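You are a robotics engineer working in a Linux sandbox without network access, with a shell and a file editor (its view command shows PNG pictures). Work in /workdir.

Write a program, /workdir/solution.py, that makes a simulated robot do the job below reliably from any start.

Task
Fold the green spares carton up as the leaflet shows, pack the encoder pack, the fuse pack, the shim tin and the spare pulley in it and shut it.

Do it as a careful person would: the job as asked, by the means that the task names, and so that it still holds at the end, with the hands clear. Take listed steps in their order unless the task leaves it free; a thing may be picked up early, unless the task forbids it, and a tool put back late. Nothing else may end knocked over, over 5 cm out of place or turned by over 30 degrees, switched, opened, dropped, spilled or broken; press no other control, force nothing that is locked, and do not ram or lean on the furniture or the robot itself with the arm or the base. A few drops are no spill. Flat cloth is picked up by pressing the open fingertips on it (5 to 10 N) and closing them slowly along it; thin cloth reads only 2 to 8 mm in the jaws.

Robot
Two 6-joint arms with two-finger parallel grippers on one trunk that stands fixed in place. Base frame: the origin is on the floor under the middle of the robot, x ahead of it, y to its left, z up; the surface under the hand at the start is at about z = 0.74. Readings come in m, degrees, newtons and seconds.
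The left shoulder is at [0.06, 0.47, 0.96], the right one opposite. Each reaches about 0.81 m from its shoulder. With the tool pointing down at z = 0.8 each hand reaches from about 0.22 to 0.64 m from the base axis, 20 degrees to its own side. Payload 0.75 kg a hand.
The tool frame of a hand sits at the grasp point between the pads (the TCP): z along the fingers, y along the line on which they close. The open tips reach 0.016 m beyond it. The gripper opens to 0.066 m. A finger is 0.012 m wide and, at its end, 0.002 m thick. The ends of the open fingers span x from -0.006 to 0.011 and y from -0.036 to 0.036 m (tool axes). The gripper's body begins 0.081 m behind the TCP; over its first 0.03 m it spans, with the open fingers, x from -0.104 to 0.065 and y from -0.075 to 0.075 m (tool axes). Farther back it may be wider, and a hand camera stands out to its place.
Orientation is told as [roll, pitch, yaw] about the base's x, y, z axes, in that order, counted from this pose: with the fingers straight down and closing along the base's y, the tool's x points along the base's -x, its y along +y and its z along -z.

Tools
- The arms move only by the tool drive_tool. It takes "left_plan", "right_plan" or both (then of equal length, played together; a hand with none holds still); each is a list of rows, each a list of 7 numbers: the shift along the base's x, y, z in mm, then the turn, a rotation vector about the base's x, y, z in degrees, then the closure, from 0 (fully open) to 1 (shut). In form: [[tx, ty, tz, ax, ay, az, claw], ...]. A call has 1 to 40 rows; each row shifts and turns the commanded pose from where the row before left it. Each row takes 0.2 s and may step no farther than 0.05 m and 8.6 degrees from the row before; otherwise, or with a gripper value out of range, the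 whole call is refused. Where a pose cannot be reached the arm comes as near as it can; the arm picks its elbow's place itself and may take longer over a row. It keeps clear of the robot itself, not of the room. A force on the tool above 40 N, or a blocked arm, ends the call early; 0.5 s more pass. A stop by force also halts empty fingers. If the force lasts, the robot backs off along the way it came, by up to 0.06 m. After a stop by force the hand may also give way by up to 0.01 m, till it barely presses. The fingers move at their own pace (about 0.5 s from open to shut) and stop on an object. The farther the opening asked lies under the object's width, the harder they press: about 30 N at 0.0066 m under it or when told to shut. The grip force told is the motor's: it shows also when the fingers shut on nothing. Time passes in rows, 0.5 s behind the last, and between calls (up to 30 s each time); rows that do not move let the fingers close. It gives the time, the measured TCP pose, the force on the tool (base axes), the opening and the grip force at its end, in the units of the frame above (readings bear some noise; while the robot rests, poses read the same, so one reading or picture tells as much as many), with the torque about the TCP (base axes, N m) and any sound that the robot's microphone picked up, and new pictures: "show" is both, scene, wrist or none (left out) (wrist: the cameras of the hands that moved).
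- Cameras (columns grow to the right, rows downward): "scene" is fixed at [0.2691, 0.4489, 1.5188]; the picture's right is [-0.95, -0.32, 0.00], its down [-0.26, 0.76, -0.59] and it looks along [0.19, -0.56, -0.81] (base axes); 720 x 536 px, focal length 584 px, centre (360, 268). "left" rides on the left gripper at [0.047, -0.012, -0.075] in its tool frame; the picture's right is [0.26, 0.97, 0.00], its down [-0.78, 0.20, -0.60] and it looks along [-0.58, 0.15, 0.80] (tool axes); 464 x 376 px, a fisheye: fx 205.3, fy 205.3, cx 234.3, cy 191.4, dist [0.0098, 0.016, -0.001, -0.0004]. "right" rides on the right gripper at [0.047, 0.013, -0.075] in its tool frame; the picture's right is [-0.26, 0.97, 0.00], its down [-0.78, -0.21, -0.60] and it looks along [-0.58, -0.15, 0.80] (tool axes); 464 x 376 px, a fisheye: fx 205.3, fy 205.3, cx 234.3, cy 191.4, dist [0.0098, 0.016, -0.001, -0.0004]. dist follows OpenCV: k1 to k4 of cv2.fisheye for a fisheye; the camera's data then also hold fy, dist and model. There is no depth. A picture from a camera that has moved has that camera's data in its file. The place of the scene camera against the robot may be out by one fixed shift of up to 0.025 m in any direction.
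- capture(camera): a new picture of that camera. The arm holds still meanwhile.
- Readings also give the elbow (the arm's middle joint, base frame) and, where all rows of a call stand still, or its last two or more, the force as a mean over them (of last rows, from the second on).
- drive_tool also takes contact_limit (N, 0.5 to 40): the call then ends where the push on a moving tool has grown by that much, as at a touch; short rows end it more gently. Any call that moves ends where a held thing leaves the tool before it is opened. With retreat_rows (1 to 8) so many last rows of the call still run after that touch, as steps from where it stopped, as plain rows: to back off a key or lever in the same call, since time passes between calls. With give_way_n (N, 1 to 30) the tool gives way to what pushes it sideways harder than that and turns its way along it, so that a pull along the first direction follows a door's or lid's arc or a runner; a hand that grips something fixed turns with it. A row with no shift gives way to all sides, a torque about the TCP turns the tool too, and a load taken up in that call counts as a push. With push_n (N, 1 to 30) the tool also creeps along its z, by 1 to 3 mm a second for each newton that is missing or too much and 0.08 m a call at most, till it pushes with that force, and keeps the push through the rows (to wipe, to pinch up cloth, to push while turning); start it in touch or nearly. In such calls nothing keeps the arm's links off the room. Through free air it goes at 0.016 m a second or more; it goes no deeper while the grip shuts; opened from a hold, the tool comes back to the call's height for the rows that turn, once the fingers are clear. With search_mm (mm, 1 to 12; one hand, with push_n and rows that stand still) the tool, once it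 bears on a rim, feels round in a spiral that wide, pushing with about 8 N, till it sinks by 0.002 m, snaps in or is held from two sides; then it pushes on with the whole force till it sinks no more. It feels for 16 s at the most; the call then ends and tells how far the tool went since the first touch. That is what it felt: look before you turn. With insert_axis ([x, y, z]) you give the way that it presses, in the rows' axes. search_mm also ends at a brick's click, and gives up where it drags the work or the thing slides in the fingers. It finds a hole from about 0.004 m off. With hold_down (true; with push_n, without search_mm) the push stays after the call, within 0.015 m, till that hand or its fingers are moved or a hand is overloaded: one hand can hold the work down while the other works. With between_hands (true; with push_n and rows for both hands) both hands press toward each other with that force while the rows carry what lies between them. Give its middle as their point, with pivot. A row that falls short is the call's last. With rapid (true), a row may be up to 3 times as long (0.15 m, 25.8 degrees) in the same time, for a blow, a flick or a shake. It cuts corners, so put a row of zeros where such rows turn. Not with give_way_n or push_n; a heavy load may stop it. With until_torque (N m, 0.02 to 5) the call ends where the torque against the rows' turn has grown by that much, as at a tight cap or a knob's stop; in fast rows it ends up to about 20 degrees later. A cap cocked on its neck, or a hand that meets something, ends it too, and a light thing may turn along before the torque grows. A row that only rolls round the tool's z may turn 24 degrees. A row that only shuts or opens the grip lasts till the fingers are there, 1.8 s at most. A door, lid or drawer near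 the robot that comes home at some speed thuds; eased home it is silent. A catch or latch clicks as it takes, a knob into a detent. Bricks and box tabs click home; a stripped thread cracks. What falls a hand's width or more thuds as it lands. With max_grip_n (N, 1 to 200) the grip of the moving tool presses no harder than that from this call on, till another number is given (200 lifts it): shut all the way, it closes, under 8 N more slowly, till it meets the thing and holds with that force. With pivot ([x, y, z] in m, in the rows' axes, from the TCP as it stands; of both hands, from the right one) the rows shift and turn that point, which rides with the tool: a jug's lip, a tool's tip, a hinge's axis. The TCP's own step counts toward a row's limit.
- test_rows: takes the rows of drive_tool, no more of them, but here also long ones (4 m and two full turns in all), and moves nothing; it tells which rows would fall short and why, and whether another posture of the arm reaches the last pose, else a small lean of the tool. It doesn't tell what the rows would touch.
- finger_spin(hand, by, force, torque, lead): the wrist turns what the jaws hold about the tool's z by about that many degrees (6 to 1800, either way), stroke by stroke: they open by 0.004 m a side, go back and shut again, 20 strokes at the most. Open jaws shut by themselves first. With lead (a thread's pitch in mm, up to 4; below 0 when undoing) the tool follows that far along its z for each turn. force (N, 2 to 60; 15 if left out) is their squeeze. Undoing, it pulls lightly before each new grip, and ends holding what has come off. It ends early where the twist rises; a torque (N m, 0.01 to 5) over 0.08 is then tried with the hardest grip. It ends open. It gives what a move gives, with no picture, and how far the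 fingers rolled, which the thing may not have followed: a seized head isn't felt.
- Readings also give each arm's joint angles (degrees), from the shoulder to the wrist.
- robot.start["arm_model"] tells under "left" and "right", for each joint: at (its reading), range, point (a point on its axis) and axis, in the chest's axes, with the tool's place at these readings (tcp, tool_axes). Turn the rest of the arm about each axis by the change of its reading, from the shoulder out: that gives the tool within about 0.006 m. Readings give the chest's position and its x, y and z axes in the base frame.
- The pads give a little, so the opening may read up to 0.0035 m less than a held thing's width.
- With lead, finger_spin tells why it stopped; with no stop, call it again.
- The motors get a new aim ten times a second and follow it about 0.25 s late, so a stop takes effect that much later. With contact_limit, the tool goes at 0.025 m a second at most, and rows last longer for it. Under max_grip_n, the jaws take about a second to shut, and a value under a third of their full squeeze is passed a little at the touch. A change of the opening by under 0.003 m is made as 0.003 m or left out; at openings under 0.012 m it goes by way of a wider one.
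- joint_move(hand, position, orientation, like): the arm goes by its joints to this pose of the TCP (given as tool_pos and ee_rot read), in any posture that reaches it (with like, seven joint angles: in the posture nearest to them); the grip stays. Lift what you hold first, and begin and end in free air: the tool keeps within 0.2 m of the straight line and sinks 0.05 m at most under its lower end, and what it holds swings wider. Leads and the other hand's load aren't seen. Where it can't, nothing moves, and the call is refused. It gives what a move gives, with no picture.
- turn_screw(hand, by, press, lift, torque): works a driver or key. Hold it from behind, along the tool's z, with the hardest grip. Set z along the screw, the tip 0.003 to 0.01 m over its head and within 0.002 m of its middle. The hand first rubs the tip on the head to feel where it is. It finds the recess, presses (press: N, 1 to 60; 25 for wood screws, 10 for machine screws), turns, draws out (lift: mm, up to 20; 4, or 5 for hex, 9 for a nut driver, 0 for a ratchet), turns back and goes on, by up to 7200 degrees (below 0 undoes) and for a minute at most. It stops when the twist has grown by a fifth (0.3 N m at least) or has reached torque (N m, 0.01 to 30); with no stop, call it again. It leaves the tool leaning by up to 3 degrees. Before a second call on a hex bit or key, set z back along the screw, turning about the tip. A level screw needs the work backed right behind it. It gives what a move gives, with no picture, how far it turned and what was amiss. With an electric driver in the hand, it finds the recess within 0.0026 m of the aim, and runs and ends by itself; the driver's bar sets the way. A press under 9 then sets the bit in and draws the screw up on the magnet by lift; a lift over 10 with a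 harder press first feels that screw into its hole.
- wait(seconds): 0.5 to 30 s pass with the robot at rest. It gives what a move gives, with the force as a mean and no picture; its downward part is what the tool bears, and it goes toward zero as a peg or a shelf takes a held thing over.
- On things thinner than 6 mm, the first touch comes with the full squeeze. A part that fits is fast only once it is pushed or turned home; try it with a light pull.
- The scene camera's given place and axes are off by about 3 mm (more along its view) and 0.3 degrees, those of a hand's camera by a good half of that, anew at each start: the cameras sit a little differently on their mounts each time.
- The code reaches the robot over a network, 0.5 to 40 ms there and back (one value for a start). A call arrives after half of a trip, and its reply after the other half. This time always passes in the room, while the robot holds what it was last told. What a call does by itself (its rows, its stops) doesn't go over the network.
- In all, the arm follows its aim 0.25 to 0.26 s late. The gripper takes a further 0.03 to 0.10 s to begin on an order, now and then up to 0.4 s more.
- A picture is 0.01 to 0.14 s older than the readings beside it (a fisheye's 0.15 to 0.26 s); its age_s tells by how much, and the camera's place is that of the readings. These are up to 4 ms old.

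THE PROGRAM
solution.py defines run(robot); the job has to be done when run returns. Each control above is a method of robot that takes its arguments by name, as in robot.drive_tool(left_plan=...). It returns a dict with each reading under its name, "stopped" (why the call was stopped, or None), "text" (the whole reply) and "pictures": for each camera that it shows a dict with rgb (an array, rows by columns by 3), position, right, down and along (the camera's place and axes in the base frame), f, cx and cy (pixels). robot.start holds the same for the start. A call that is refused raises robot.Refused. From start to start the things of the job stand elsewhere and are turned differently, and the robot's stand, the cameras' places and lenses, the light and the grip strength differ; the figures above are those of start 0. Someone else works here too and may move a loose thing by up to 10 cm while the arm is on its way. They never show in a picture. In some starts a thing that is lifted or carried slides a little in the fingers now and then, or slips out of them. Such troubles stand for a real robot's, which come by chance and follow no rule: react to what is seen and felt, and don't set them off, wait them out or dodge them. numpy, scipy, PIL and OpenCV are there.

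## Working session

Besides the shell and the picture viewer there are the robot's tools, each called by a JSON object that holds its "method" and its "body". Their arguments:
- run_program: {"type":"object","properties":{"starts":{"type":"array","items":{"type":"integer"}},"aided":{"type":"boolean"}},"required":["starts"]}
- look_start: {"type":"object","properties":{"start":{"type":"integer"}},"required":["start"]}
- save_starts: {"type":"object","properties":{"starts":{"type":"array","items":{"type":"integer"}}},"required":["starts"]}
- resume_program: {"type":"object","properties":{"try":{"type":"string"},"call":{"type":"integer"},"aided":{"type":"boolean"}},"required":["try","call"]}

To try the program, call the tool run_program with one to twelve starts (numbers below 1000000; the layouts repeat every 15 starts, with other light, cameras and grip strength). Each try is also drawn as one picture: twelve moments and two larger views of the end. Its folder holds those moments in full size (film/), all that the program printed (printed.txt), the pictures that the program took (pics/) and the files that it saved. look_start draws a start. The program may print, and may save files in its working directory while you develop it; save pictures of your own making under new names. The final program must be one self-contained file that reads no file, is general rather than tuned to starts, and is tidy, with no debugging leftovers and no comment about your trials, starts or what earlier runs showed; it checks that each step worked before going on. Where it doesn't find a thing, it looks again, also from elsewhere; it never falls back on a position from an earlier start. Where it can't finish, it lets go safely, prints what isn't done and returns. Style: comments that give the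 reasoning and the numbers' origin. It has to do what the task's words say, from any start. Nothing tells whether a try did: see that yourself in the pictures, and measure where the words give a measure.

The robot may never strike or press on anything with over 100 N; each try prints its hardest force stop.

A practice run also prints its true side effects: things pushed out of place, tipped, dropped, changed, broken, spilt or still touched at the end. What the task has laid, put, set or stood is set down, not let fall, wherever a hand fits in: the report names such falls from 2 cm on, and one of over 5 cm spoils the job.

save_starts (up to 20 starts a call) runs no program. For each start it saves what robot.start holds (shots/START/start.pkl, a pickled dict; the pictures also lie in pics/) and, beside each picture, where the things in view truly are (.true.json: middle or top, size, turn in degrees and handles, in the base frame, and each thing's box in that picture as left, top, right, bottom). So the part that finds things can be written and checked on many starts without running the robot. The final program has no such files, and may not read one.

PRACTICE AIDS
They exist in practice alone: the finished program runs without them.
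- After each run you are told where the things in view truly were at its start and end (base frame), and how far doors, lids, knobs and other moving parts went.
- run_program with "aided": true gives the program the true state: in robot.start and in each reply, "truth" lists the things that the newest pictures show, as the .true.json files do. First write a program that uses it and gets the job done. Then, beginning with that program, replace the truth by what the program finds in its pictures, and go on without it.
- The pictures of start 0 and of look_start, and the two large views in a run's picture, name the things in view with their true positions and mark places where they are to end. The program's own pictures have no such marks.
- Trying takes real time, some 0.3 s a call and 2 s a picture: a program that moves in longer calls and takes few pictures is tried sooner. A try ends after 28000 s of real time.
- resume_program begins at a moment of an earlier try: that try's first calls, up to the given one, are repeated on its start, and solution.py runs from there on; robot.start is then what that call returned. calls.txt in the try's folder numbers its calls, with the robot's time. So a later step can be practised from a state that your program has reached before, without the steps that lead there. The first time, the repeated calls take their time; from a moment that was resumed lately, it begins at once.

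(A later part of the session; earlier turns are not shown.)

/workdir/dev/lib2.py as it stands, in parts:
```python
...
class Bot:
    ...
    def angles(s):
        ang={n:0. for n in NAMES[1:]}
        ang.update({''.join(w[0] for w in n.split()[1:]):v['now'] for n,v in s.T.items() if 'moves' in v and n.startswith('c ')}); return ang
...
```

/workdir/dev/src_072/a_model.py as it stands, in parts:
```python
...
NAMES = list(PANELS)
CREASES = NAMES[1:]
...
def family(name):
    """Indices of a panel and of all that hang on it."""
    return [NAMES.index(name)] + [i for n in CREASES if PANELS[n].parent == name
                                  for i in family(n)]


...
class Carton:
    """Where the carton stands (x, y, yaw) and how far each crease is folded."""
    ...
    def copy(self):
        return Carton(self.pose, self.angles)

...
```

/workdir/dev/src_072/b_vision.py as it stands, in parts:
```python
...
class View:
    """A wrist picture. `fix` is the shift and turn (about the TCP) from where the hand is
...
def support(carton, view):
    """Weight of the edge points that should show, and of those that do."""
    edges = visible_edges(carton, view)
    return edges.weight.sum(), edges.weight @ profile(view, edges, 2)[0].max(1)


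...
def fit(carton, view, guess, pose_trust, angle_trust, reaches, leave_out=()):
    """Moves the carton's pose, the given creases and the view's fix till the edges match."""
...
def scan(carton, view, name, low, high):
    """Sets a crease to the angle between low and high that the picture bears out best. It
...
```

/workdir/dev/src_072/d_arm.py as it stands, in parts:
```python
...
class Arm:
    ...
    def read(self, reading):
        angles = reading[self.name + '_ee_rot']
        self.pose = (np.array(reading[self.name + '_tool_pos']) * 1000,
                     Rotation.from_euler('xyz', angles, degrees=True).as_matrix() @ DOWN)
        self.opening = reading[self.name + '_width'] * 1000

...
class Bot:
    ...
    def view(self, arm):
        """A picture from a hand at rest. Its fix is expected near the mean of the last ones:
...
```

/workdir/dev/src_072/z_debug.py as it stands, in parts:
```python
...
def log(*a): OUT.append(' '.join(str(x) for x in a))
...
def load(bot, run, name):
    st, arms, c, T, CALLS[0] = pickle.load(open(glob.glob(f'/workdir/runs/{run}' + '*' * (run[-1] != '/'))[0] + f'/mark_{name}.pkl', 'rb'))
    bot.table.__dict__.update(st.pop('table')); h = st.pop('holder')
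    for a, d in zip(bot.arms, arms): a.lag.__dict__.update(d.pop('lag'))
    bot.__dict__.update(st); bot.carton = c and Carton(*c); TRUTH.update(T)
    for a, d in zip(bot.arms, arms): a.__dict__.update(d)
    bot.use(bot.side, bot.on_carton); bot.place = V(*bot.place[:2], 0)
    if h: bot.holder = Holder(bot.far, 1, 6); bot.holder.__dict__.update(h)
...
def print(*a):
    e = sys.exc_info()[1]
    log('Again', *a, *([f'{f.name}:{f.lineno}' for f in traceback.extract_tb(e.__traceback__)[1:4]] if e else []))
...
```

```bash
cd /workdir; cat src/h_shut.py src/i_run.py src/z_debug.py; cat dev/rl.py
```

```text
# ---------------------------------------------------------------- packing and shutting

# Each spare's place (u, v) in the order of packing. They leave room for the fingers, and for
# the tuck and the wings, which come down outside ROOM (least u, most u, most |v|).
SPOTS = {'encoder pack': (-10, 46), 'fuse pack': (25, -47), 'shim tin': (33, 3), 'spare pulley': (-18, -9)}
ROOM = -45, 58, 80
OVER_WALLS = GRASP_HEIGHT + 58


def in_carton(bot, pose):
    """A pose on the table as seen from the carton."""
    return V(*(pose[:2] - bot.carton.pose[:2]) @ rz(bot.carton.pose[2])[:2, :2], pose[2] - bot.carton.pose[2])


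def fits(name, pose, margin=0):
    rim = footprint(pose, ITEMS[name], margin)
    return rim[:, 0].min() > ROOM[0] and rim[:, 0].max() < ROOM[1] and abs(rim[:, 1]).max() < ROOM[2]


def free_spot(bot, name):
    """The item's own spot, or the nearest one that the items already packed leave free."""
    others = [footprint(pose, ITEMS[other]).astype('f4') for other, pose in bot.table.packed.items()]

    def cost(spot):
        fingers = np.add(spot, np.outer((1, -1), (0, ITEMS[name][1] / 2 + 6)))
        rim = np.r_[footprint(V(*spot, 0), ITEMS[name]), fingers, [spot]]
        gap = min((-cv2.pointPolygonTest(other, tuple(p), True) for other in others for p in rim), default=4)
        return norm(np.subtract(spot, SPOTS[name])) + 30 * max(0, 4 - gap)

    return min((spot for spot in product(range(-22, 37, 2), range(-52, 53, 2)) if fits(name, V(*spot, 0), 3)), key=cost)


def pack(bot, name):
    bring(bot, TO_PACK)
    seen = bot.table.items[name]
    if not fits(name, in_carton(bot, seen)):  # else it has slipped out just over its place
        seen = put_in(bot, name)
    if not fits(name, in_carton(bot, seen), -3):
        raise Trouble(f'the {name} lies in the way of the lid')
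    bot.table.packed[name] = in_carton(bot, seen)
    del bot.table.items[name]


def put_in(bot, name):
    """Sets an item in the carton. Returns where it is seen to lie then."""
    grasp = pick_up(bot, name, to_pack=True)
    if grasp.lean != PACKING_LEAN or grasp.width > ITEMS[name][1]:
        lay_aside(bot, grasp)
        grasp = pick_up(bot, name, to_pack=True)
    arm, lean, spot = grasp.arm, grasp.lean, free_spot(bot, name)
    bot.glide(**bot.way(arm, [over(bot.table.items[name], CARRIED, grasp.yaw, lean)]), step=15)
    bot.use(1, on_carton=True)
    beside = (0, 165 * arm.side)
    bot.glide(**bot.way(arm, [over(beside, CARRIED, 0, lean), over(beside, OVER_WALLS, 0, lean)]), step=22)
    check_held(grasp)
    bot.approach(arm, [over(spot, OVER_WALLS, 0, lean)])
    set_down(bot, grasp, spot, 0, CARD, 6)
    bot.glide(**bot.way(arm, [over(spot, 70, 0, lean), over((-15, 0), 80, 0, lean, OPEN)]))
    view = bot.look(arm)
    seen = find_item(view, colours(view), name, bot.carton.pose, 100, CARD)
    if seen is None:
        raise Trouble(f'the {name} is not to be seen in the carton')
    return seen


def behind_lid(angle, u, force=0, back_wall=90):
    """The shut fingers on the lid's back, at u of the blank; `angle` is the sum of its two creases."""
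    R, back_wall = HANGING @ rx(-38), min(angle, back_wall)
    at, on = touch('lid', dict(FLAPS, **{'back wall': back_wall, 'lid': angle - back_wall}), u, 0, R, (1, -1))
    return To(at, R, 0, force * on)


def lid_slope(bot):
    return bot.carton.angles['back wall'] + bot.carton.angles['lid']


def get_behind_lid(bot):
    """Returns the lid's slope."""
    def behind(back, up, width=0):
        to = behind_lid(lid_slope(bot), 198, back_wall=bot.carton.angles['back wall'])
        return To(to.at + (back, 0, up), to.R, width)

    bot.near.tip = BETWEEN
    unsure = {name: (max(0, bot.carton.angles[name] - 18), bot.carton.angles[name] + 18) for name in ('back wall', 'lid')}
    bot.approach(bot.near, [behind(55, 60, OPEN), behind(50, 40, OPEN)], unsure=unsure)
    bot.glide([behind(45, 35), behind(18, 3)], step=20)
    return lid_slope(bot)


def crease_lid(bot):
    """Bending the lid's crease would tip the carton over, so its front wall is pinched for the
    first 45 degrees, from aside, out of the flaps' way."""
    bring(bot, TO_SHUT)
    grip_front(bot, 55, -40)
    start = get_behind_lid(bot)
    bot.move([behind_lid(a, 198, 1.5) for a in np.r_[start:88:8, 88]], step=12)
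    bot.servo([behind_lid(a, 196, 3) for a in (95, 105, 115, 125, 135)])
    bot.wait(DWELL)
    bot.move([behind_lid(a, 196) for a in range(125, 60, -10)], step=12)
    bot.holder, out = None, bot.far.at + 45 * bot.far.as_true(*bot.far.goal)[1][:, 2]
    bot.move(far=[To(width=20), To(), To(out)], step=10)
    bot.glide([To(bot.near.at + (30, 0, 25))])
    bot.carton.angles.update({'back wall': 54, 'lid': 24})


def on_lid(angle, force=0):
    """Near the crease the push cannot tip the carton, and is hard enough to hold it."""
    return behind_lid(angle, np.interp(angle, (80, 110), (190, 163)), force)


AT_FRONT = HANGING @ rx(40)        # the far hand, leaning out of the tuck's swing
AJAR = {'back wall': 52, 'lid': 54}  # where the lid springs back to if the tuck does not hold it


def swing_lid_over(bot):
    """The far hand stands before the carton against the push. The tuck ends 30 mm over the wall."""
    start = get_behind_lid(bot)
    bot.far.tip = BETWEEN
    bot.approach(bot.far, [To((-100, 0, 120), AT_FRONT, OPEN), To((-85, 0, 80))], moved=False)
    bot.glide(far=[To((-80, 0, 70), width=0), To((-72, 0, 38))], step=20)
    bot.move(far=[To((-65, 0, 38))], step=5)
    bot.holder = Holder(bot.far, 0, 10)
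    bot.servo([on_lid(a, np.interp(a, (80, 110, 130), (0.5, 3, 5))) for a in np.r_[min(start, 110):143:8, 147]])
    bot.holder = None
    bot.move(far=[To((-78, 0, 40))], step=6)


def under_tuck(slope, u):
    """The far tip at u, 6 mm lower than the tuck's end, which catches on a finger from 20 mm up."""
    Q, t = placed({'back wall': 90, 'lid': slope - 90})['lid']
    crease = Q @ V(218, 0, CARD / 2) + t
    return V(u, 0, max(48, crease[2] - np.sqrt(35 ** 2 - min(crease[0] - u - 3, 28) ** 2) - 6))


class Tucking:
    """The tuck would land on the front wall. So the far fingers, leaning so that their face is
    upright, push its end in and guide it down. The near hand counts from where it was when the
    lid was measured, and has to stay over the lid's arc, or it takes the carton along."""

    def __init__(self, bot):
        self.bot, near = bot, bot.near
        bot.glide(far=[To((-92, 0, 60)), To((-95, 0, 92), HANGING @ rx(27), OPEN)])
        bot.carton.angles.update({'back wall': 90, 'lid': 59})
        bot.look(bot.far, unsure={'lid': (46, 72), 'tuck': (8, 68)})
        self.start = lid_slope(bot)
        self.goal, self.at = (at - on_lid(self.start).at for at in (near.as_true(*near.goal)[0], near.at))
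        self.force, self.extra, self.more = near.force, np.zeros(3), np.zeros(3)
        bot.carton.angles.update(AJAR)

    def slope(self):
        return self.start + 1.05 * ((on_lid(self.start).at + self.at) - self.bot.near.at)[2]

    def step(self, slope, press, u, push):
        """Moves both hands; the near one takes the far one's push. Returns the far one's goal."""
        near, face = self.bot.near, under_tuck((slope + self.slope()) / 2, u)
        self.bot.far.set_out()
        self.bot.move([To(on_lid(slope).at + self.goal, force=self.force + self.extra - (0.8 * push, 0, press))],
                      [To(face, force=self.more + (push, 0, 0))], step=5)
        self.extra += near.sway(on_lid(self.slope()).at + self.at)
        snap(self.bot, 'far', f'{fmt(self.extra)} {fmt(self.more)} {self.slope():.0f}')
        return face

    def push_in(self, slope, *steps):
        for u, push in steps:
            self.more = self.bot.far.make_up(self.more, self.step(slope, 0, u, push), (1, 1, 0))

    def lid_goes_down(self, u):
        """Once the tuck is in, the fingers make way for the lid."""
        press = 0
        while press < 14 and (before := self.slope()) < 174:
            self.step(before + 6, press, u - max(0, before - 166), 4)
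            press += 4 * (self.slope() < before + 2)
        return self.slope() >= 174


def tuck_in(bot):
    """If the tuck still meets the wall, the lid is let up again and the fingers push farther."""
    swing_lid_over(bot)
    hands = Tucking(bot)
    bot.glide(far=[To(width=0), To(), To(under_tuck(hands.start, -88)), To(under_tuck(hands.start, -77))],
              within=2, step=15)
    hands.push_in(hands.start, (-70, 0), (-65, 1), (-60, 2.5))
    for u in DEPTHS:  # the wall's inner face is at -53
        hands.push_in(hands.start, (u - 5, 4), (u, 4), (u, 4))
        if hands.lid_goes_down(u - 1):
            break
        hands.step(hands.start, -4, u - 1, 4)
    else:
        raise Trouble('the tuck does not go behind the front wall')
    bot.move([on_lid(177, 6)], [To(bot.far.at + (-9, 0, 5)), To((-78, 0, 54))], step=4)
    snap(bot, 'far')


DEPTHS = -48, -44, -41


def shut_lid(bot):
    if lid_slope(bot) < 165:
        bring(bot, TO_SHUT)
        tuck_in(bot)
    else:  # the tuck is in already
        bot.near.tip = BETWEEN
        bot.approach(bot.near, [To(on_lid(180).at + up * UP, on_lid(180).R, OPEN) for up in (70, 45)])
        bot.glide([To(on_lid(180).at + 20 * UP, width=0), To(), To()], within=2)
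    bot.near.set_out(-5 * UP)
    bot.move([on_lid(180, 6), on_lid(185, 10)], step=4, rest=2)
    snap(bot, 'far')
    bot.wait(DWELL)
    bot.move([on_lid(182), To(on_lid(180).at + 25 * UP)], step=4)
    bot.carton.angles.update({'back wall': 88, 'lid': 90, 'tuck': 90})
    bot.glide([To((110, 0, 120), width=OPEN)], [To((-120, 0, 90), AT_FRONT, OPEN)])
    bot.wait(DWELL)
    bot.look(bot.far, unsure={'lid': (30, 96)})
    if lid_slope(bot) < 165:
        bot.carton.angles.update(AJAR, tuck=68)
    if lid_slope(bot) < 177:
        raise Trouble('the lid has not stayed shut')


# ---------------------------------------------------------------- the job

TRIES = 4
SIDES = ['left side', 'right side']

# What each step does, the side of the hand that does it, how, and the creases it may leave anywhere.
Step = namedtuple('Step', 'what side do creases')
STEPS = [
    Step('clear a place', 0, make_room, []),
    Step('slide the blank there', 0, lay_out, []),
    Step('fold the right side up', -1, fold_side, SIDES),
    Step('fold the left side up', 1, fold_side, SIDES + ['left front ear', 'left back ear']),
    Step('fold the left front ear in', 1, fold_front_ear, ['left side', 'left front ear']),
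    Step('fold the right front ear in', -1, fold_front_ear, ['right side', 'right front ear']),
    Step('fold the front wall up', -1, raise_front_wall, ['front wall']),
    Step('roll the inner wall in and lock it', -1, lock_front, ['front wall', 'wall top', 'inner wall']),
    Step('fold the right back ear in', -1, fold_back_ear, ['right back ear']),
    Step('fold the left back ear in', 1, fold_back_ear, ['left back ear']),
    Step('fold the left wing', 1, fold_wing, ['back wall', 'left wing']),
    Step('fold the right wing', -1, fold_wing, ['back wall', 'right wing']),
    Step('fold the tuck', 1, fold_tuck, ['back wall', 'tuck']),
    Step('fold the back wall up', 1, raise_back_wall, ['back wall']),
    *(Step(f'pack the {name}', 1, partial(pack, name=name), []) for name in SPOTS),
    Step('crease the lid', 1, crease_lid, ['back wall', 'lid']),
    Step('shut the lid', 1, shut_lid, ['back wall', 'lid']),
]


def put_back(bot, grasp):
    """Returns an item that is still in the fingers to where it was taken from."""
    arm, pose = grasp.arm, bot.table.items[grasp.name]
    bot.use(1)
    bot.glide(**bot.way(arm, [To((*arm.at[:2], OVER_WALLS)), over(pose, OVER_WALLS, grasp.yaw, grasp.lean)]), step=15)
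    set_down(bot, grasp, pose, grasp.yaw, 0, 18)


def clear_hands(bot):
    """Takes all force off, lets go and draws each hand back along its fingers."""
    bot.holder = None
    for arm in bot.arms:
        arm.settle()
    with suppress(Trouble):
        bot.move([To()], [To()])
    for arm in (bot.near, bot.far):
        if arm.load and is_held(arm.load):
            with suppress(Trouble):
                put_back(bot, arm.load)
        arm.load, width = None, min(OPEN, arm.opening + 14 * (arm.opening > 3))
        with suppress(Trouble):
            bot.move(**bot.way(arm, [To(width=width), To(), To(arm.at + 70 * arm.as_true(*arm.goal)[1][:, 2])]),
                     step=10, max_grip_n=200)


def attempt(bot, step):
    """Does a step. If it goes wrong, the hands draw back, look at everything anew and try again."""
    for tried in range(TRIES):
        try:
            if tried:
                clear_hands(bot)
                survey(bot, set(ITEMS) - set(bot.table.packed), dict.fromkeys(step.creases, (-45 * ('ear' in step.what), 105)))
            if step.side:
                work_from(bot, step.side)
            step.do(bot)
            return True
        except Trouble as trouble:
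            print(f'Trying to {step.what}: {trouble}')
    return False


def run(robot):
    bot = Bot(robot)
    done = len(list(takewhile(partial(attempt, bot), STEPS)))
    if done < len(STEPS):
        clear_hands(bot)
        print('Not done:', '; '.join(step.what for step in STEPS[done:]))
    else:
        print('The carton is folded, packed and shut.')
    with suppress(Trouble):
        if bot.place is not None:
            work_from(bot, 1)

# ================================================================ DEV ONLY
import pickle, glob, time, traceback
from scipy.spatial import cKDTree
np.set_printoptions(precision=1, suppress=True, linewidth=250)
NEAR = 8
OUT, PICS, TRUTH, NEW, CALLS = [], [], {}, set(), [0]
def log(*a): OUT.append(' '.join(str(x) for x in a))
def fmt(a): return '(' + ','.join(f'{x:.0f}' for x in a) + ')'
def fm1(a): return '(' + ','.join(f'{x:.1f}' for x in a) + ')'
def short(n): return ''.join(w[0] for w in n.split())
TN = {'ls':'left side','rs':'right side','lfe':'left front ear','rfe':'right front ear','lbe':'left back ear','rbe':'right back ear','fw':'front wall','wt':'wall top','iw':'inner wall','bw':'back wall','l':'lid','llw':'left wing','rlw':'right wing','lf':'tuck'}
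def true_carton():
    t = TRUTH.get('c')
    if not t: return None
    c = Carton((t['centre'][0]*1000, t['centre'][1]*1000, t['yaw']+90))
    for n, v in TRUTH.items():
        if n.startswith('c ') and 'moves' in v: c.angles[TN.get(short(n[2:]), 'tuck')] = v['now']
    return c
class Spy:
    def __init__(s, r): s.r = r; s.start = r.start; s.Refused = r.Refused; s.last = r.start; s.take(r.start)
    def take(s, r):
        if 'left_tool_pos' in r: s.last = r
        if r.get('pictures'): NEW.clear()
        for t in r.get('truth') or []:
            n = t['name'].replace('green spares carton', 'c'); TRUTH[n] = t; NEW.add(n)
        return r
    def __getattr__(s, n):
        def call(**k):
            CALLS[0] += 1; return s.take(getattr(s.r, n)(**k))
        return call
def box(x, y, z, d=8): return np.stack(np.meshgrid(*[np.linspace(a, b, int((b-a)/d)+2) for a, b in (x, y, z)]), -1).reshape(-1, 3)
BODY = np.vstack([box((-15,25),(-75,75),(-105,-78),12), box((-105,-60),(-22,22),(-140,-90),14), box((-60,-15),(-15,15),(-135,-105),14), box((35,66),(-28,28),(-105,-72),12), box((-30,35),(-36,36),(-215,-105),18)])
def hand_points(w):
    return np.vstack([[(x, g*(w/2+y), 16-d) for d in np.arange(0,80,6) for x in np.linspace(-1.5-.305*d, 8.2+.206*d, 3) for y in (.07*d, 2+min(.412*d,30)) for g in (1,-1)], BODY])
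_y, _x = np.nonzero(LABELS[::8, ::8] >= 0); CI = LABELS[::8, ::8][_y, _x]; CP = np.c_[_x*4.-180, _y*4.-150, np.full(len(_x), 1.5)]
def caller():
    st = [f for f in traceback.extract_stack()[:-1] if f.name not in ('move','glide','_move','_glide','caller','servo','_view','view','look','_look','steer','approach','check_fold','transfer','_servo')]
    return f'{st[-1].name}:{st[-1].lineno}'
_m, _v = Bot.move, Bot.view
def _move(s, near=(), far=(), step=25, swing=6, rest=0, **o):
    P = {a: a.path(w, step, swing) for a, w in ((s.near, near), (s.far, far)) if w}; worst = {}; n = max(map(len, P.values()))
    if s.carton: Rc, tc = s.carton.panels(); tree = cKDTree(np.einsum('nij,nj->ni', Rc[CI], CP) + tc[CI])
    for k in sorted(set(list(range(0, n, 2)) + [n-1])):
        W = []
        for a in s.arms:
            if a in P: pt = P[a][min(k, len(P[a])-1)]; (p, R), w = a.as_read(*pt[:2]), pt[2]
            else: (p, R), w = a.pose, a.width
            G = hand_points(w); X = p + a.fix[:3] + G @ (turn(a.fix[3:]) @ R).T; W.append(X); b = G[:, 2] < -66
            if a in P:
                d = {'table': X[b, 2].min()-748, 'platform': np.maximum(X[:, 0]-175, X[:, 2]-832).min()}
                if s.carton: d['carton'] = tree.query(X[b], distance_upper_bound=15)[0].min()
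                for m, x in d.items(): worst[a.name[0]+'-'+m] = min(worst.get(a.name[0]+'-'+m, 99), x)
        worst['hands'] = min(worst.get('hands', 99), cKDTree(W[0]).query(W[1], distance_upper_bound=20)[0].min()-5)
    bad = {m: round(x) for m, x in worst.items() if x < NEAR}; text = ''
    try: text = _m(s, near, far, step, swing, rest, **o); return text
    except Stopped as e: text = 'STOP ' + str(e); raise
    finally:
        r = s.robot.last; t = f"[{r['t']:.0f}] {caller()}"
        for a in P: t += f" {a.name[0].upper()}{fmt(a.at)} e{fm1(a.at-a.as_true(*a.goal)[0])} f{fmt(a.force)} F{fmt(a.frame.axes.T@np.array(r[a.name+'_force']))} w{a.opening:.0f}/{r[a.name+'_gripper_force']:.0f}"
        ex = [l.replace('approached as far as the arm can','')[:170] for l in text.split('\n') if l and not l.startswith(('t:','left_','right_','chest','left joints allow','right joints allow','stops so'))]
        log(t, *ex, f'!!NEAR {bad}' if bad else '')
def _view(s, arm):
    v = _v(s, arm)
    PICS.append(dict(tag=caller(), cam=arm.name, pic=v.picture, tcp=v.tcp, R=arm.pose[1], mount=v.mount, guess=v.guess, width=arm.opening, carton=s.carton and (s.carton.pose.copy(), dict(s.carton.angles)), truth=[TRUTH[n] for n in NEW if n in TRUTH], view=v))
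    return v
Bot.move, Bot.view = _move, _view
def state(tag, est=None):
    c = true_carton()
    if c is None or 'c' not in NEW: log('   >>', tag, est and fmt(est.pose), est and ' '.join(f'{short(n)}={a:.0f}' for n, a in est.angles.items() if abs(a) > 1)); return
    log('   >>', tag, 'true', fmt(c.pose), 'est', est and fm1(est.pose-c.pose), f"tilt {TRUTH['c']['tilt']}" if TRUTH['c']['tilt'] else '',
        ' '.join(f'{k}={c.angles[n]:.0f}' + (f'~{est.angles[n]:.0f}' if est and abs(est.angles[n]-c.angles[n]) > 3.5 else '') for k, n in TN.items() if (abs(c.angles[n]) > 2.5 and not (c.angles['inner wall'] > 80 and abs(c.angles[n] - 90) < 3 and k in 'ls rs lfe rfe fw wt iw'.split())) or (est and abs(est.angles[n] - c.angles[n]) > 3.5)))
def snap(bot, cam='near', tag=''):
    name = {'near': bot.near.name, 'far': bot.far.name}.get(cam, cam); r = bot.robot.capture(camera=name)
    PICS.append(dict(tag=tag or caller(), cam=name, pic=r['pictures'][name], truth=r.get('truth'))); state(f'#{len(PICS)-1} {tag}')
def mark(bot, name):
    bot.wait(0.5); st = {k: v for k, v in bot.__dict__.items() if k not in ('robot', 'arms', 'near', 'far')}
    arms = [{k: v for k, v in a.__dict__.items() if k != 'frame'} for a in bot.arms]; c = st.pop('carton'); st['table'] = st['table'].__dict__
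    st['holder'] = bot.holder and {k: v for k, v in bot.holder.__dict__.items() if k != 'arm'}
    for d in arms: d['lag'] = d['lag'].__dict__
    pickle.dump((st, arms, c and (c.pose, c.angles), TRUTH, CALLS[0]), open(f'mark_{name}.pkl', 'wb')); log('MARK', name, 'call', CALLS[0], 't', bot.robot.last['t'])
def load(bot, run, name):
    st, arms, c, T, CALLS[0] = pickle.load(open(glob.glob(f'/workdir/runs/{run}' + '*' * (run[-1] != '/'))[0] + f'/mark_{name}.pkl', 'rb'))
    bot.table.__dict__.update(st.pop('table')); h = st.pop('holder')
    for a, d in zip(bot.arms, arms): a.lag.__dict__.update(d.pop('lag'))
    bot.__dict__.update(st); bot.carton = c and Carton(*c); TRUTH.update(T)
    for a, d in zip(bot.arms, arms): a.__dict__.update(d)
    bot.use(bot.side, bot.on_carton); bot.place = V(*bot.place[:2], 0)
    if h: bot.holder = Holder(bot.far, 1, 6); bot.holder.__dict__.update(h)
def run(robot):
    t0, c0 = time.time(), time.process_time(); bot = Bot(Spy(robot))
    try: main(bot)
    except Trouble as e: log('FAIL', e, traceback.extract_tb(e.__traceback__)[-1].lineno)
    except Exception: log('CRASH', traceback.format_exc())
    finally:
        log(f"END t={bot.robot.last['t']:.0f} calls={CALLS[0]} pics={len(PICS)} real={time.time()-t0:.0f} cpu={time.process_time()-c0:.0f} from {time.strftime('%H:%M:%S', time.gmtime(t0))}")
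        for p in PICS:
            v = p.pop('view', None); p['fix'] = v and v.fix
        pickle.dump(PICS, open('log.pkl', 'wb')); open('out.txt', 'w').write('\n'.join(OUT) + '\n')
_l = Bot.look
def _look(s, arm, moved=True, unsure=()):
    try: return _l(s, arm, moved, unsure)
    finally:
        v = PICS[-1]['view']; PICS[-1]['args'] = (moved, unsure); c = true_carton(); rel = ''
        if c is not None and 'c' in NEW:
            PICS[-1]['true'] = (c.pose.copy(), dict(c.angles))
        state(f"#{len(PICS)-1} {caller()} {arm.name[0]} m{getattr(v,'match',0):.2f} fix{fm1(v.fix)}", s.carton)
Bot.look = _look
def steps(bot, todo):
    for name, f in todo: f(); mark(bot, name)

SNAP = set()
_s = Bot.servo
def _servo(s, way, extra=(0, 0, 0), axes=(1, 1, 1), again=0, **o):
    who = caller().split(':')[0]
    if who not in SNAP: return _s(s, way, extra, axes, again, **o)
    for to in way + way[-1:] * again: extra = _s(s, [to], extra, axes, 0, **o); snap(s, 'near', fmt(extra))
    return extra
Bot.servo = _servo
def resume(bot, todo):
    t = bot.robot.start['t']
    if t > 1:
        import re
        for f in sorted(glob.glob('/workdir/runs/*/out.txt'))[::-1]:
            m = [n for n, T in re.findall(r'MARK (\S+) call \d+ t (\S+)', open(f).read()) if abs(float(T) - t) < .06]
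            if m and norm(pickle.load(open(f[:-7] + f'mark_{m[0]}.pkl', 'rb'))[1][0]['pose'][0] - bot.arms[0].pose[0]) < 1: break
        else: raise Exception('no mark')
        load(bot, f.split('/')[-2] + '/', m[0]); log('FROM', f, m[0]); todo = todo[[n for n, _ in todo].index(m[0]) + 1:]
    steps(bot, todo)
_w = Bot.wait
def _wait(s, t):
    r = _w(s, t)
    if t > 6 and 'dwell' in SNAP: snap(s, 'near', 'dwell')
    return r
Bot.wait = _wait

def print(*a):
    e = sys.exc_info()[1]
    log('Again', *a, *([f'{f.name}:{f.lineno}' for f in traceback.extract_tb(e.__traceback__)[1:4]] if e else []))
import sys
KEYS = 'aside out side1 side2 ear1 ear2 front locked bear1 bear2 wing1 wing2 tuck back penc pfus pshi pspa crease shut'.split()
def job(bot, last='shut', skip=(), tries=4):
    global TRIES; TRIES = tries
    def one(key, step):
        if key in skip: return
        if not attempt(bot, step): raise Trouble('gave up: ' + step.what)
        if key == 'aside': log('place', bot.place, bot.table.edge(), {k[:3]: fmt(v) for k, v in bot.table.items.items()})
        if key == 'pspa': log('packed', {k[:3]: fmt(v) for k, v in bot.table.packed.items()})
    resume(bot, [(k, partial(one, k, s)) for k, s in zip(KEYS, STEPS)][:KEYS.index(last) + 1])
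    if last == 'shut': snap(bot, 'far', 'end'); bot.wait(30); snap(bot, 'far', 'end+30'); work_from(bot, 1)
# re-run a logged look: rl.py RUN idx [unsure expr] [angles expr]  -> /tmp/m.png with the model drawn
import sys,pickle,glob,time
src=''.join(open(f).read() for f in sorted(glob.glob('/workdir/src/[a-c]_*.py'))); exec(src)
np.set_printoptions(precision=1,suppress=True,linewidth=200)
def relook(run,i,unsure=None,angles={}):
    p=pickle.load(open(glob.glob(f'/workdir/runs/{run}*')[0]+'/log.pkl','rb'))[i]
    v=View(p['pic'],p['tcp'],p['mount'],p['guess'],(4,4,3,2,2,1.5)); c=Carton(*p['carton']); c.angles.update(angles)
    moved,un=p.get('args',(True,())); un=un if unsure is None else unsure; t=time.time()
    f=locate(c,v,(6,6,3) if moved else (1,1,.5),un); tr=p.get('true')
    if f is None: sh=c.copy(); search(sh,[v],(108,108,30)); f=locate(sh,v,(20,20,6),un); print('searched')
    print(run,i,f'm{v.match:.2f} {time.time()-t:.1f}s',v.fix,f and f.pose-(tr[0] if tr else 0),f and {n:(round(f.angles[n]),tr and round(tr[1][n])) for n in un})
    im=p['pic']['rgb'].copy(); im=cv2.resize((255*(im/255)**.75).astype('u1'),None,fx=1.5,fy=1.5); d=cv2.resize(draw(f or c,v)*255,None,fx=1.5,fy=1.5)>127
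    for q in visible_edges(f or c,v).pixel: cv2.circle(im,(int(q[0]*1.5+.75),int(q[1]*1.5+.75)),2,(255,255,0),-1)
    im[cv2.morphologyEx(d.astype('u1'),cv2.MORPH_GRADIENT,np.ones((2,2),'u1'))>0]=(255,0,255); return im
def show(ims,cols=2):
    ims=ims+[0*ims[0]]*(-len(ims)%cols); cv2.imwrite('/tmp/m.png',np.vstack([np.hstack(ims[i:i+cols]) for i in range(0,len(ims),cols)])[...,::-1])
if __name__=='__main__':
    show([eval('relook('+a+')') for a in sys.argv[1:]])
```

```bash
cd /workdir; python3 dev/rl.py "'073_start11',80" "'073_start11',89"; grep -n "grip_front\|#7[6-9]\|#8[0-9]" runs/073_start11*/out.txt | tail -30 | cut -c1-220
```

```text
searched
073_start11 80 m0.26 0.4s [ 0.6 -3.3 -1.7 -2.5  0.9 -0.3] None None
searched
073_start11 89 m0.25 0.4s [ 0.5 -3.4 -1.3 -3.1  1.1 -0.2] None None
266:[483] grip_front:1667 R(-60,-7,54) e(-1.9,0.4,0.1) f(0,0,0) F(-4,-11,2) w36/0 
375:[682] grip_front:1666 R(-61,-10,68) e(-2.7,0.2,1.4) f(0,0,0) F(-2,-6,2) w36/0 
376:   >> #56 grip_front:1666 r m0.74 fix(1.5,-2.7,-0.8,-2.0,3.2,0.5) true (344,-10,-5) est (-3.4,8.7,0.5)  lbe=90 rbe=96 bw=8 llw=93 rlw=99
377:[684] grip_front:1667 R(-59,-10,54) e(-0.8,-1.9,0.1) f(0,0,0) F(-3,-7,2) w36/0 
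378:[685] grip_front:1667 R(-58,-8,54) e(-0.2,-0.2,-0.3) f(0,0,0) F(-3,-8,2) w36/0 
409:[747] grip_front:1666 R(-58,-10,67) e(-0.4,0.5,-0.1) f(0,0,0) F(1,-2,3) w36/0 
410:   >> #61 grip_front:1666 r m0.77 fix(-0.1,-3.7,-0.3,-1.1,2.0,0.7) true (384,-119,90) est (-1.2,7.0,0.1)  lbe=90 rbe=96 bw=8 llw=93 rlw=99 lf=70
411:[748] grip_front:1667 R(-58,-8,53) e(-0.3,-0.3,-0.6) f(0,0,0) F(1,-2,2) w36/0 
426:[786] grip_front:1666 R(-58,-12,70) e(-0.2,-1.4,3.0) f(0,0,0) F(1,-2,4) w36/0 
427:   >> #64 grip_front:1666 r m0.77 fix(0.8,-4.4,-0.1,-1.0,2.1,0.5) true (384,-116,89) est (-1.2,6.0,0.9)  lbe=90 rbe=96 wt=86 bw=47 llw=93 rlw=99 lf=70
428:[787] grip_front:1667 R(-58,-7,54) e(0.1,0.4,0.4) f(0,0,0) F(1,-1,3) w36/0 
493:   >> #76 put_in:1878 l m0.85 fix(0.2,4.8,-0.6,1.9,0.5,-0.8) true (352,-9,0) est (-6.2,-1.3,-0.7)  lbe=90 rbe=96 fw=89~84 wt=85 iw=94~90 bw=44 llw=93 rlw=99 lf=70
499:   >> #77 put_in:1881 l m0.81 fix(-0.2,2.3,-1.0,2.3,0.5,-1.0) true (352,-9,0) est (-5.2,-3.1,-1.4)  lbe=90 rbe=96 fw=89~83 wt=85 iw=94~90 bw=44 llw=93 rlw=99 lf=70
503:[912] grip_front:1666 R(-59,-10,77) e(-1.2,0.6,0.5) f(0,0,0) F(-2,-4,2) w36/0 
504:   >> #78 grip_front:1666 r m0.69 fix(-1.6,-6.1,-1.4,-3.4,1.7,-0.1) true (352,-9,0) est (-0.8,2.9,-0.8)  lbe=90 rbe=96 fw=89~84 wt=85 iw=94~90 bw=44 llw=93 rlw=99 lf=70
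505:[913] grip_front:1667 R(-60,-8,54) e(-1.9,-2.6,-0.4) f(0,0,0) F(-4,-8,2) w36/0 
506:[914] grip_front:1667 R(-59,-5,54) e(-1.0,0.3,-0.0) f(0,0,0) F(-5,-8,1) w36/0 
511:   >> #79 bring:1694 r m0.81 fix(-0.3,-5.0,-0.3,-2.8,1.6,0.5) true (387,-31,89) est (-1.8,6.3,0.5)  lbe=90 rbe=95 fw=89~86 wt=84~89 iw=95~90 bw=44 llw=93 rlw=99 lf=70
513:[931] grip_front:1666 R(-58,85,65) e(0.2,-2.1,-1.2) f(0,0,0) F(-7,2,3) w36/0 
514:   >> #80 grip_front:1666 r m0.26 fix(0.6,-3.3,-1.7,-2.5,0.9,-0.3) true (387,-31,89) est (-1.8,6.3,0.5)  lbe=90 rbe=95 fw=89~86 wt=84~89 iw=95~90 bw=44 llw=93 rlw=99 lf=70
515:Again Trying to crease the lid: the carton does not look as expected crease_lid:1916 grip_front:1666 approach:986
521:[946] grip_front:1666 R(-59,89,67) e(-1.0,1.5,0.8) f(0,0,0) F(-7,2,3) w36/0 
522:   >> #83 grip_front:1666 r m0.26 fix(0.6,-3.2,-2.0,-4.0,1.6,-0.3) true (387,-31,89) est (-1.0,1.5,-0.1)  lbe=90~94 rbe=95 fw=89~85 wt=84~89 iw=95~90 bw=44~35 llw=93 rlw=99 lf=70
523:Again Trying to crease the lid: the carton does not look as expected crease_lid:1916 grip_front:1666 approach:986
529:[962] grip_front:1666 R(-59,88,65) e(-1.1,1.3,-1.0) f(0,0,0) F(-7,2,2) w36/0 
530:   >> #86 grip_front:1666 r m0.23 fix(0.0,-3.8,-1.4,-2.8,1.6,0.1) true (387,-31,89) est (-3.4,1.2,-0.1)  lbe=90~95 rbe=95~99 fw=89~85 wt=84~89 iw=95~90 bw=44~33 llw=93 rlw=99 lf=70
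531:Again Trying to crease the lid: the carton does not look as expected crease_lid:1916 grip_front:1666 approach:986
537:[977] grip_front:1666 R(-60,85,67) e(-2.0,-2.2,0.5) f(0,0,0) F(-6,2,3) w36/0 
538:   >> #89 grip_front:1666 r m0.25 fix(0.5,-3.4,-1.3,-3.1,1.1,-0.2) true (387,-31,89) est (-1.5,-0.4,-0.1)  lbe=90~96 rbe=95~100 fw=89~84 wt=84~89 iw=95~90 bw=44~33 llw=93 rlw=99 lf=70
539:Again Trying to crease the lid: the carton does not look as expected crease_lid:1916 grip_front:1666 approach:986
```

View /tmp/m.png

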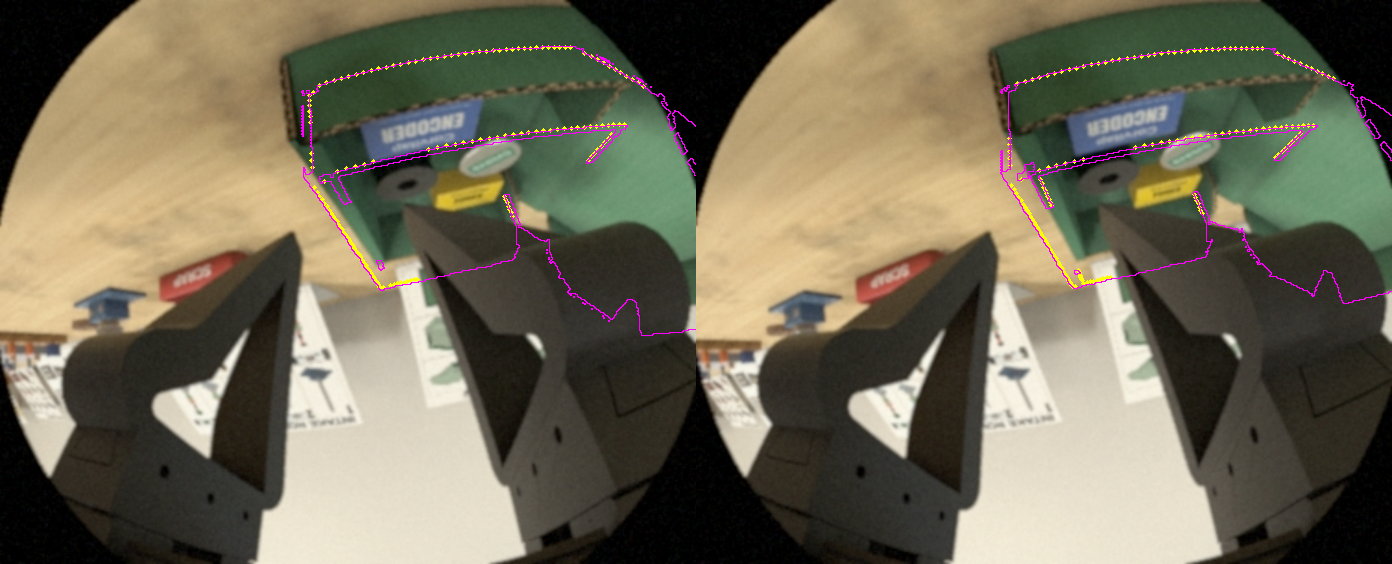

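```bash
cd /workdir; cat > /tmp/t1.py <<'E'
exec(open('/workdir/dev/rl.py').read().split("if __name__")[0])
P=pickle.load(open(glob.glob('/workdir/runs/073_start11*')[0]+'/log.pkl','rb'))
for i in (80,83,86,89):
    p=P[i]
    for reaches in [(20,14,9,6,4,3,2),(30,20,14,9,6,4,3,2),(45,30,20,14,9,6,4,3,2),(45,45,30,30,20,14,9,6,4,3,2)]:
        v=View(p['pic'],p['tcp'],p['mount'],p['guess'],(4,4,3,2,2,1.5)); c=Carton(*p['carton']); g=c.copy()
        bent={n:2.5 for n in CREASES if abs(c.angles[n])>1}
        fit(c,v,g,(6,6,3),bent,reaches); e,s=support(c,v)
        print(i,reaches[:3],f'{s/(e+15):.2f}',v.guess,v.fix,c.pose-p['true'][0])
E
python3 /tmp/t1.py
```

```text
80 (20, 14, 9) 0.22 [-0.  -3.9 -1.5 -3.2  1.2  0.2] [-3.1 -5.3 -2.7 -4.1  1.1 -0.2] [5.  9.5 2.5]
80 (30, 20, 14) 0.22 [-0.  -3.9 -1.5 -3.2  1.2  0.2] [-3.7 -5.4 -3.4 -4.5  1.3 -0.2] [6.3 9.7 2.7]
80 (45, 30, 20) 0.88 [-0.  -3.9 -1.5 -3.2  1.2  0.2] [ 3.4 -3.9  6.2 -1.7 -2.5 -0.4] [-9.6  6.3  1.2]
80 (45, 45, 30) 0.89 [-0.  -3.9 -1.5 -3.2  1.2  0.2] [ 3.4 -3.9  6.2 -1.6 -2.5 -0.4] [-9.6  6.3  1.2]
83 (20, 14, 9) 0.25 [-0.  -3.9 -1.5 -3.2  1.2  0.2] [-2.1 -6.3 -2.7 -4.   1.1 -0.6] [3.6 6.9 2. ]
83 (30, 20, 14) 0.21 [-0.  -3.9 -1.5 -3.2  1.2  0.2] [-2.7 -6.3 -3.4 -4.5  1.2 -0.5] [5.1 7.  2. ]
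83 (45, 30, 20) 0.83 [-0.  -3.9 -1.5 -3.2  1.2  0.2] [ 3.7 -5.1  6.4 -1.6 -2.4 -0.8] [-9.4  4.3  0.8]
83 (45, 45, 30) 0.83 [-0.  -3.9 -1.5 -3.2  1.2  0.2] [ 3.7 -5.1  6.4 -1.6 -2.4 -0.8] [-9.4  4.2  0.8]
86 (20, 14, 9) 0.24 [-0.  -3.9 -1.5 -3.2  1.2  0.2] [-1.8 -6.3 -2.3 -3.7  0.9 -0.6] [0.6 6.7 1.9]
86 (30, 20, 14) 0.84 [-0.  -3.9 -1.5 -3.2  1.2  0.2] [ 2.9 -5.3  6.7 -1.5 -2.5 -0.8] [-10.1   4.5   0.8]
86 (45, 30, 20) 0.84 [-0.  -3.9 -1.5 -3.2  1.2  0.2] [ 2.9 -5.3  6.8 -1.5 -2.5 -0.8] [-10.1   4.5   0.8]
86 (45, 45, 30) 0.84 [-0.  -3.9 -1.5 -3.2  1.2  0.2] [ 2.9 -5.3  6.7 -1.5 -2.4 -0.8] [-10.1   4.5   0.8]
89 (20, 14, 9) 0.24 [-0.  -3.9 -1.5 -3.2  1.2  0.2] [-2.  -6.6 -2.6 -4.4  1.2 -0.6] [2.9 5.7 1.8]
89 (30, 20, 14) 0.24 [-0.  -3.9 -1.5 -3.2  1.2  0.2] [-2.1 -6.7 -2.6 -4.3  1.3 -0.6] [3.1 5.8 1.8]
89 (45, 30, 20) 0.43 [-0.  -3.9 -1.5 -3.2  1.2  0.2] [-0.5 -6.1 -0.4 -3.5 -5.6 -0.4] [-0.4  4.5  0.4]
89 (45, 45, 30) 0.83 [-0.  -3.9 -1.5 -3.2  1.2  0.2] [ 3.6 -5.8  6.6 -1.5 -2.4 -0.9] [-9.7  3.8  0.7]
```

```bash
cd /workdir; cat > /tmp/t2.py <<'E'
exec(open('/workdir/dev/rl.py').read().split("if __name__")[0])
def loc(carton, view, pose_trust, unsure, reaches):
    found, guess = carton.copy(), carton.copy()
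    view.fix = view.guess.copy()
    skipped = [i for name in unsure for i in family(name)]
    bent = {n: 2.5 for n in CREASES if abs(found.angles[n]) > 1 and NAMES.index(n) not in skipped}
    fit(found, view, guess, pose_trust, bent, reaches, skipped)
    if unsure:
        for name in unsure:
            scan(found, view, name, *unsure[name])
            guess.angles[name] = found.angles[name]
        bent = {n: 2.5 for n in CREASES if abs(found.angles[n]) > 1}
        fit(found, view, guess, pose_trust, bent, (5, 3, 2))
    expected, seen = support(found, view)
    return seen / (expected + 15), found, view.fix.copy()
import collections
M=collections.defaultdict(list)
for d in sorted(glob.glob('/workdir/runs/07[13]_start*')):
    P=pickle.load(open(d+'/log.pkl','rb'))
    for i,p in enumerate(P):
        if 'args' not in p or p['tag'].startswith('put_in'): continue
        v=View(p['pic'],p['tcp'],p['mount'],p['guess'],(4,4,3,2,2,1.5)); c=Carton(*p['carton']); moved,un=p['args']
        T=(6,6,3) if moved else (1,1,.5)
        m,f,x=loc(c,v,T,un,(20,14,9,6,4,3,2)); M[p['tag'].split(':')[0]].append(m)
        if m<0.72:
            m2,f2,x2=loc(c,v,T,un,(45,45,30,30,20,14,9,6,4,3,2))
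            if abs(m2-m)>0.03 or m<0.55: print(d[-11:],i,p['tag'],f'{m:.2f} {m2:.2f}',x2-x,f2.pose-f.pose,flush=True)
for k,v in M.items(): print(k,len(v),np.round(np.percentile(v,[0,10,50]),2).tolist())
E
time python3 /tmp/t2.py
```

```text
/071_start2 41 hold:1264 0.49 0.68 [ 5.   0.1 -0.3 -0.6 -0.7 -0.4] [-11.4  -0.2  -0.6]
/071_start2 46 grip_front:1632 0.29 0.52 [ 7.1 -1.9 -2.7  0.9  2.  -0.4] [-16.    4.3  -0.5]
073_start11 30 roll_inner_wall:1584 0.24 0.85 [-0.3 -3.9 -0.5 -1.8 -0.3 -1.2] [ 0.6  8.8 -1. ]
073_start11 55 fold_wing:1793 0.19 0.72 [ 0.7 -2.6 -2.  -2.1 -0.3  0.1] [-1.6  5.8  2.5]
073_start11 80 grip_front:1666 0.22 0.89 [ 6.5  1.4  8.9  2.5 -3.6 -0.3] [-14.5  -3.2  -1.4]
073_start11 83 grip_front:1666 0.25 0.83 [ 5.8  1.2  9.1  2.4 -3.5 -0.2] [-13.   -2.7  -1.2]
073_start11 86 grip_front:1666 0.24 0.84 [ 4.8  1.   9.   2.3 -3.3 -0.2] [-10.7  -2.2  -1.1]
073_start11 89 grip_front:1666 0.24 0.83 [ 5.6  0.9  9.2  2.9 -3.6 -0.3] [-12.7  -1.9  -1.1]
hold 102 [0.49, 0.77, 0.87]
slide 12 [0.84, 0.84, 0.85]
prise_up 22 [0.81, 0.83, 0.88]
fold_side 55 [0.8, 0.83, 0.91]
sweep_ear 45 [0.79, 0.86, 0.9]
fold_front_ear 22 [0.64, 0.65, 0.77]
raise_front_wall 46 [0.74, 0.79, 0.9]
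square_sides 22 [0.92, 0.94, 0.94]
roll_inner_wall 12 [0.24, 0.81, 0.84]
press_tabs_home 11 [0.88, 0.88, 0.91]
lock_front 11 [0.82, 0.83, 0.85]
fold_back_ear 22 [0.79, 0.81, 0.88]
grip_front 67 [0.22, 0.64, 0.8]
float_lid 20 [0.59, 0.63, 0.88]
fold_flap 36 [0.8, 0.83, 0.86]
lower_lid 35 [0.7, 0.75, 0.85]
fold_wing 22 [0.19, 0.88, 0.9]
bring 31 [0.77, 0.8, 0.82]
fold_tuck 12 [0.72, 0.81, 0.88]
raise_back_wall 18 [0.88, 0.89, 0.9]
get_behind_lid 17 [0.75, 0.82, 0.87]
swing_lid_over 9 [0.79, 0.82, 0.89]
tuck_in 5 [0.71, 0.72, 0.84]
shut_lid 8 [0.87, 0.87, 0.89]
__init__ 4 [0.74, 0.74, 0.76]
real	2m11.385s
user	2m10.258s
sys	0m0.313s
```

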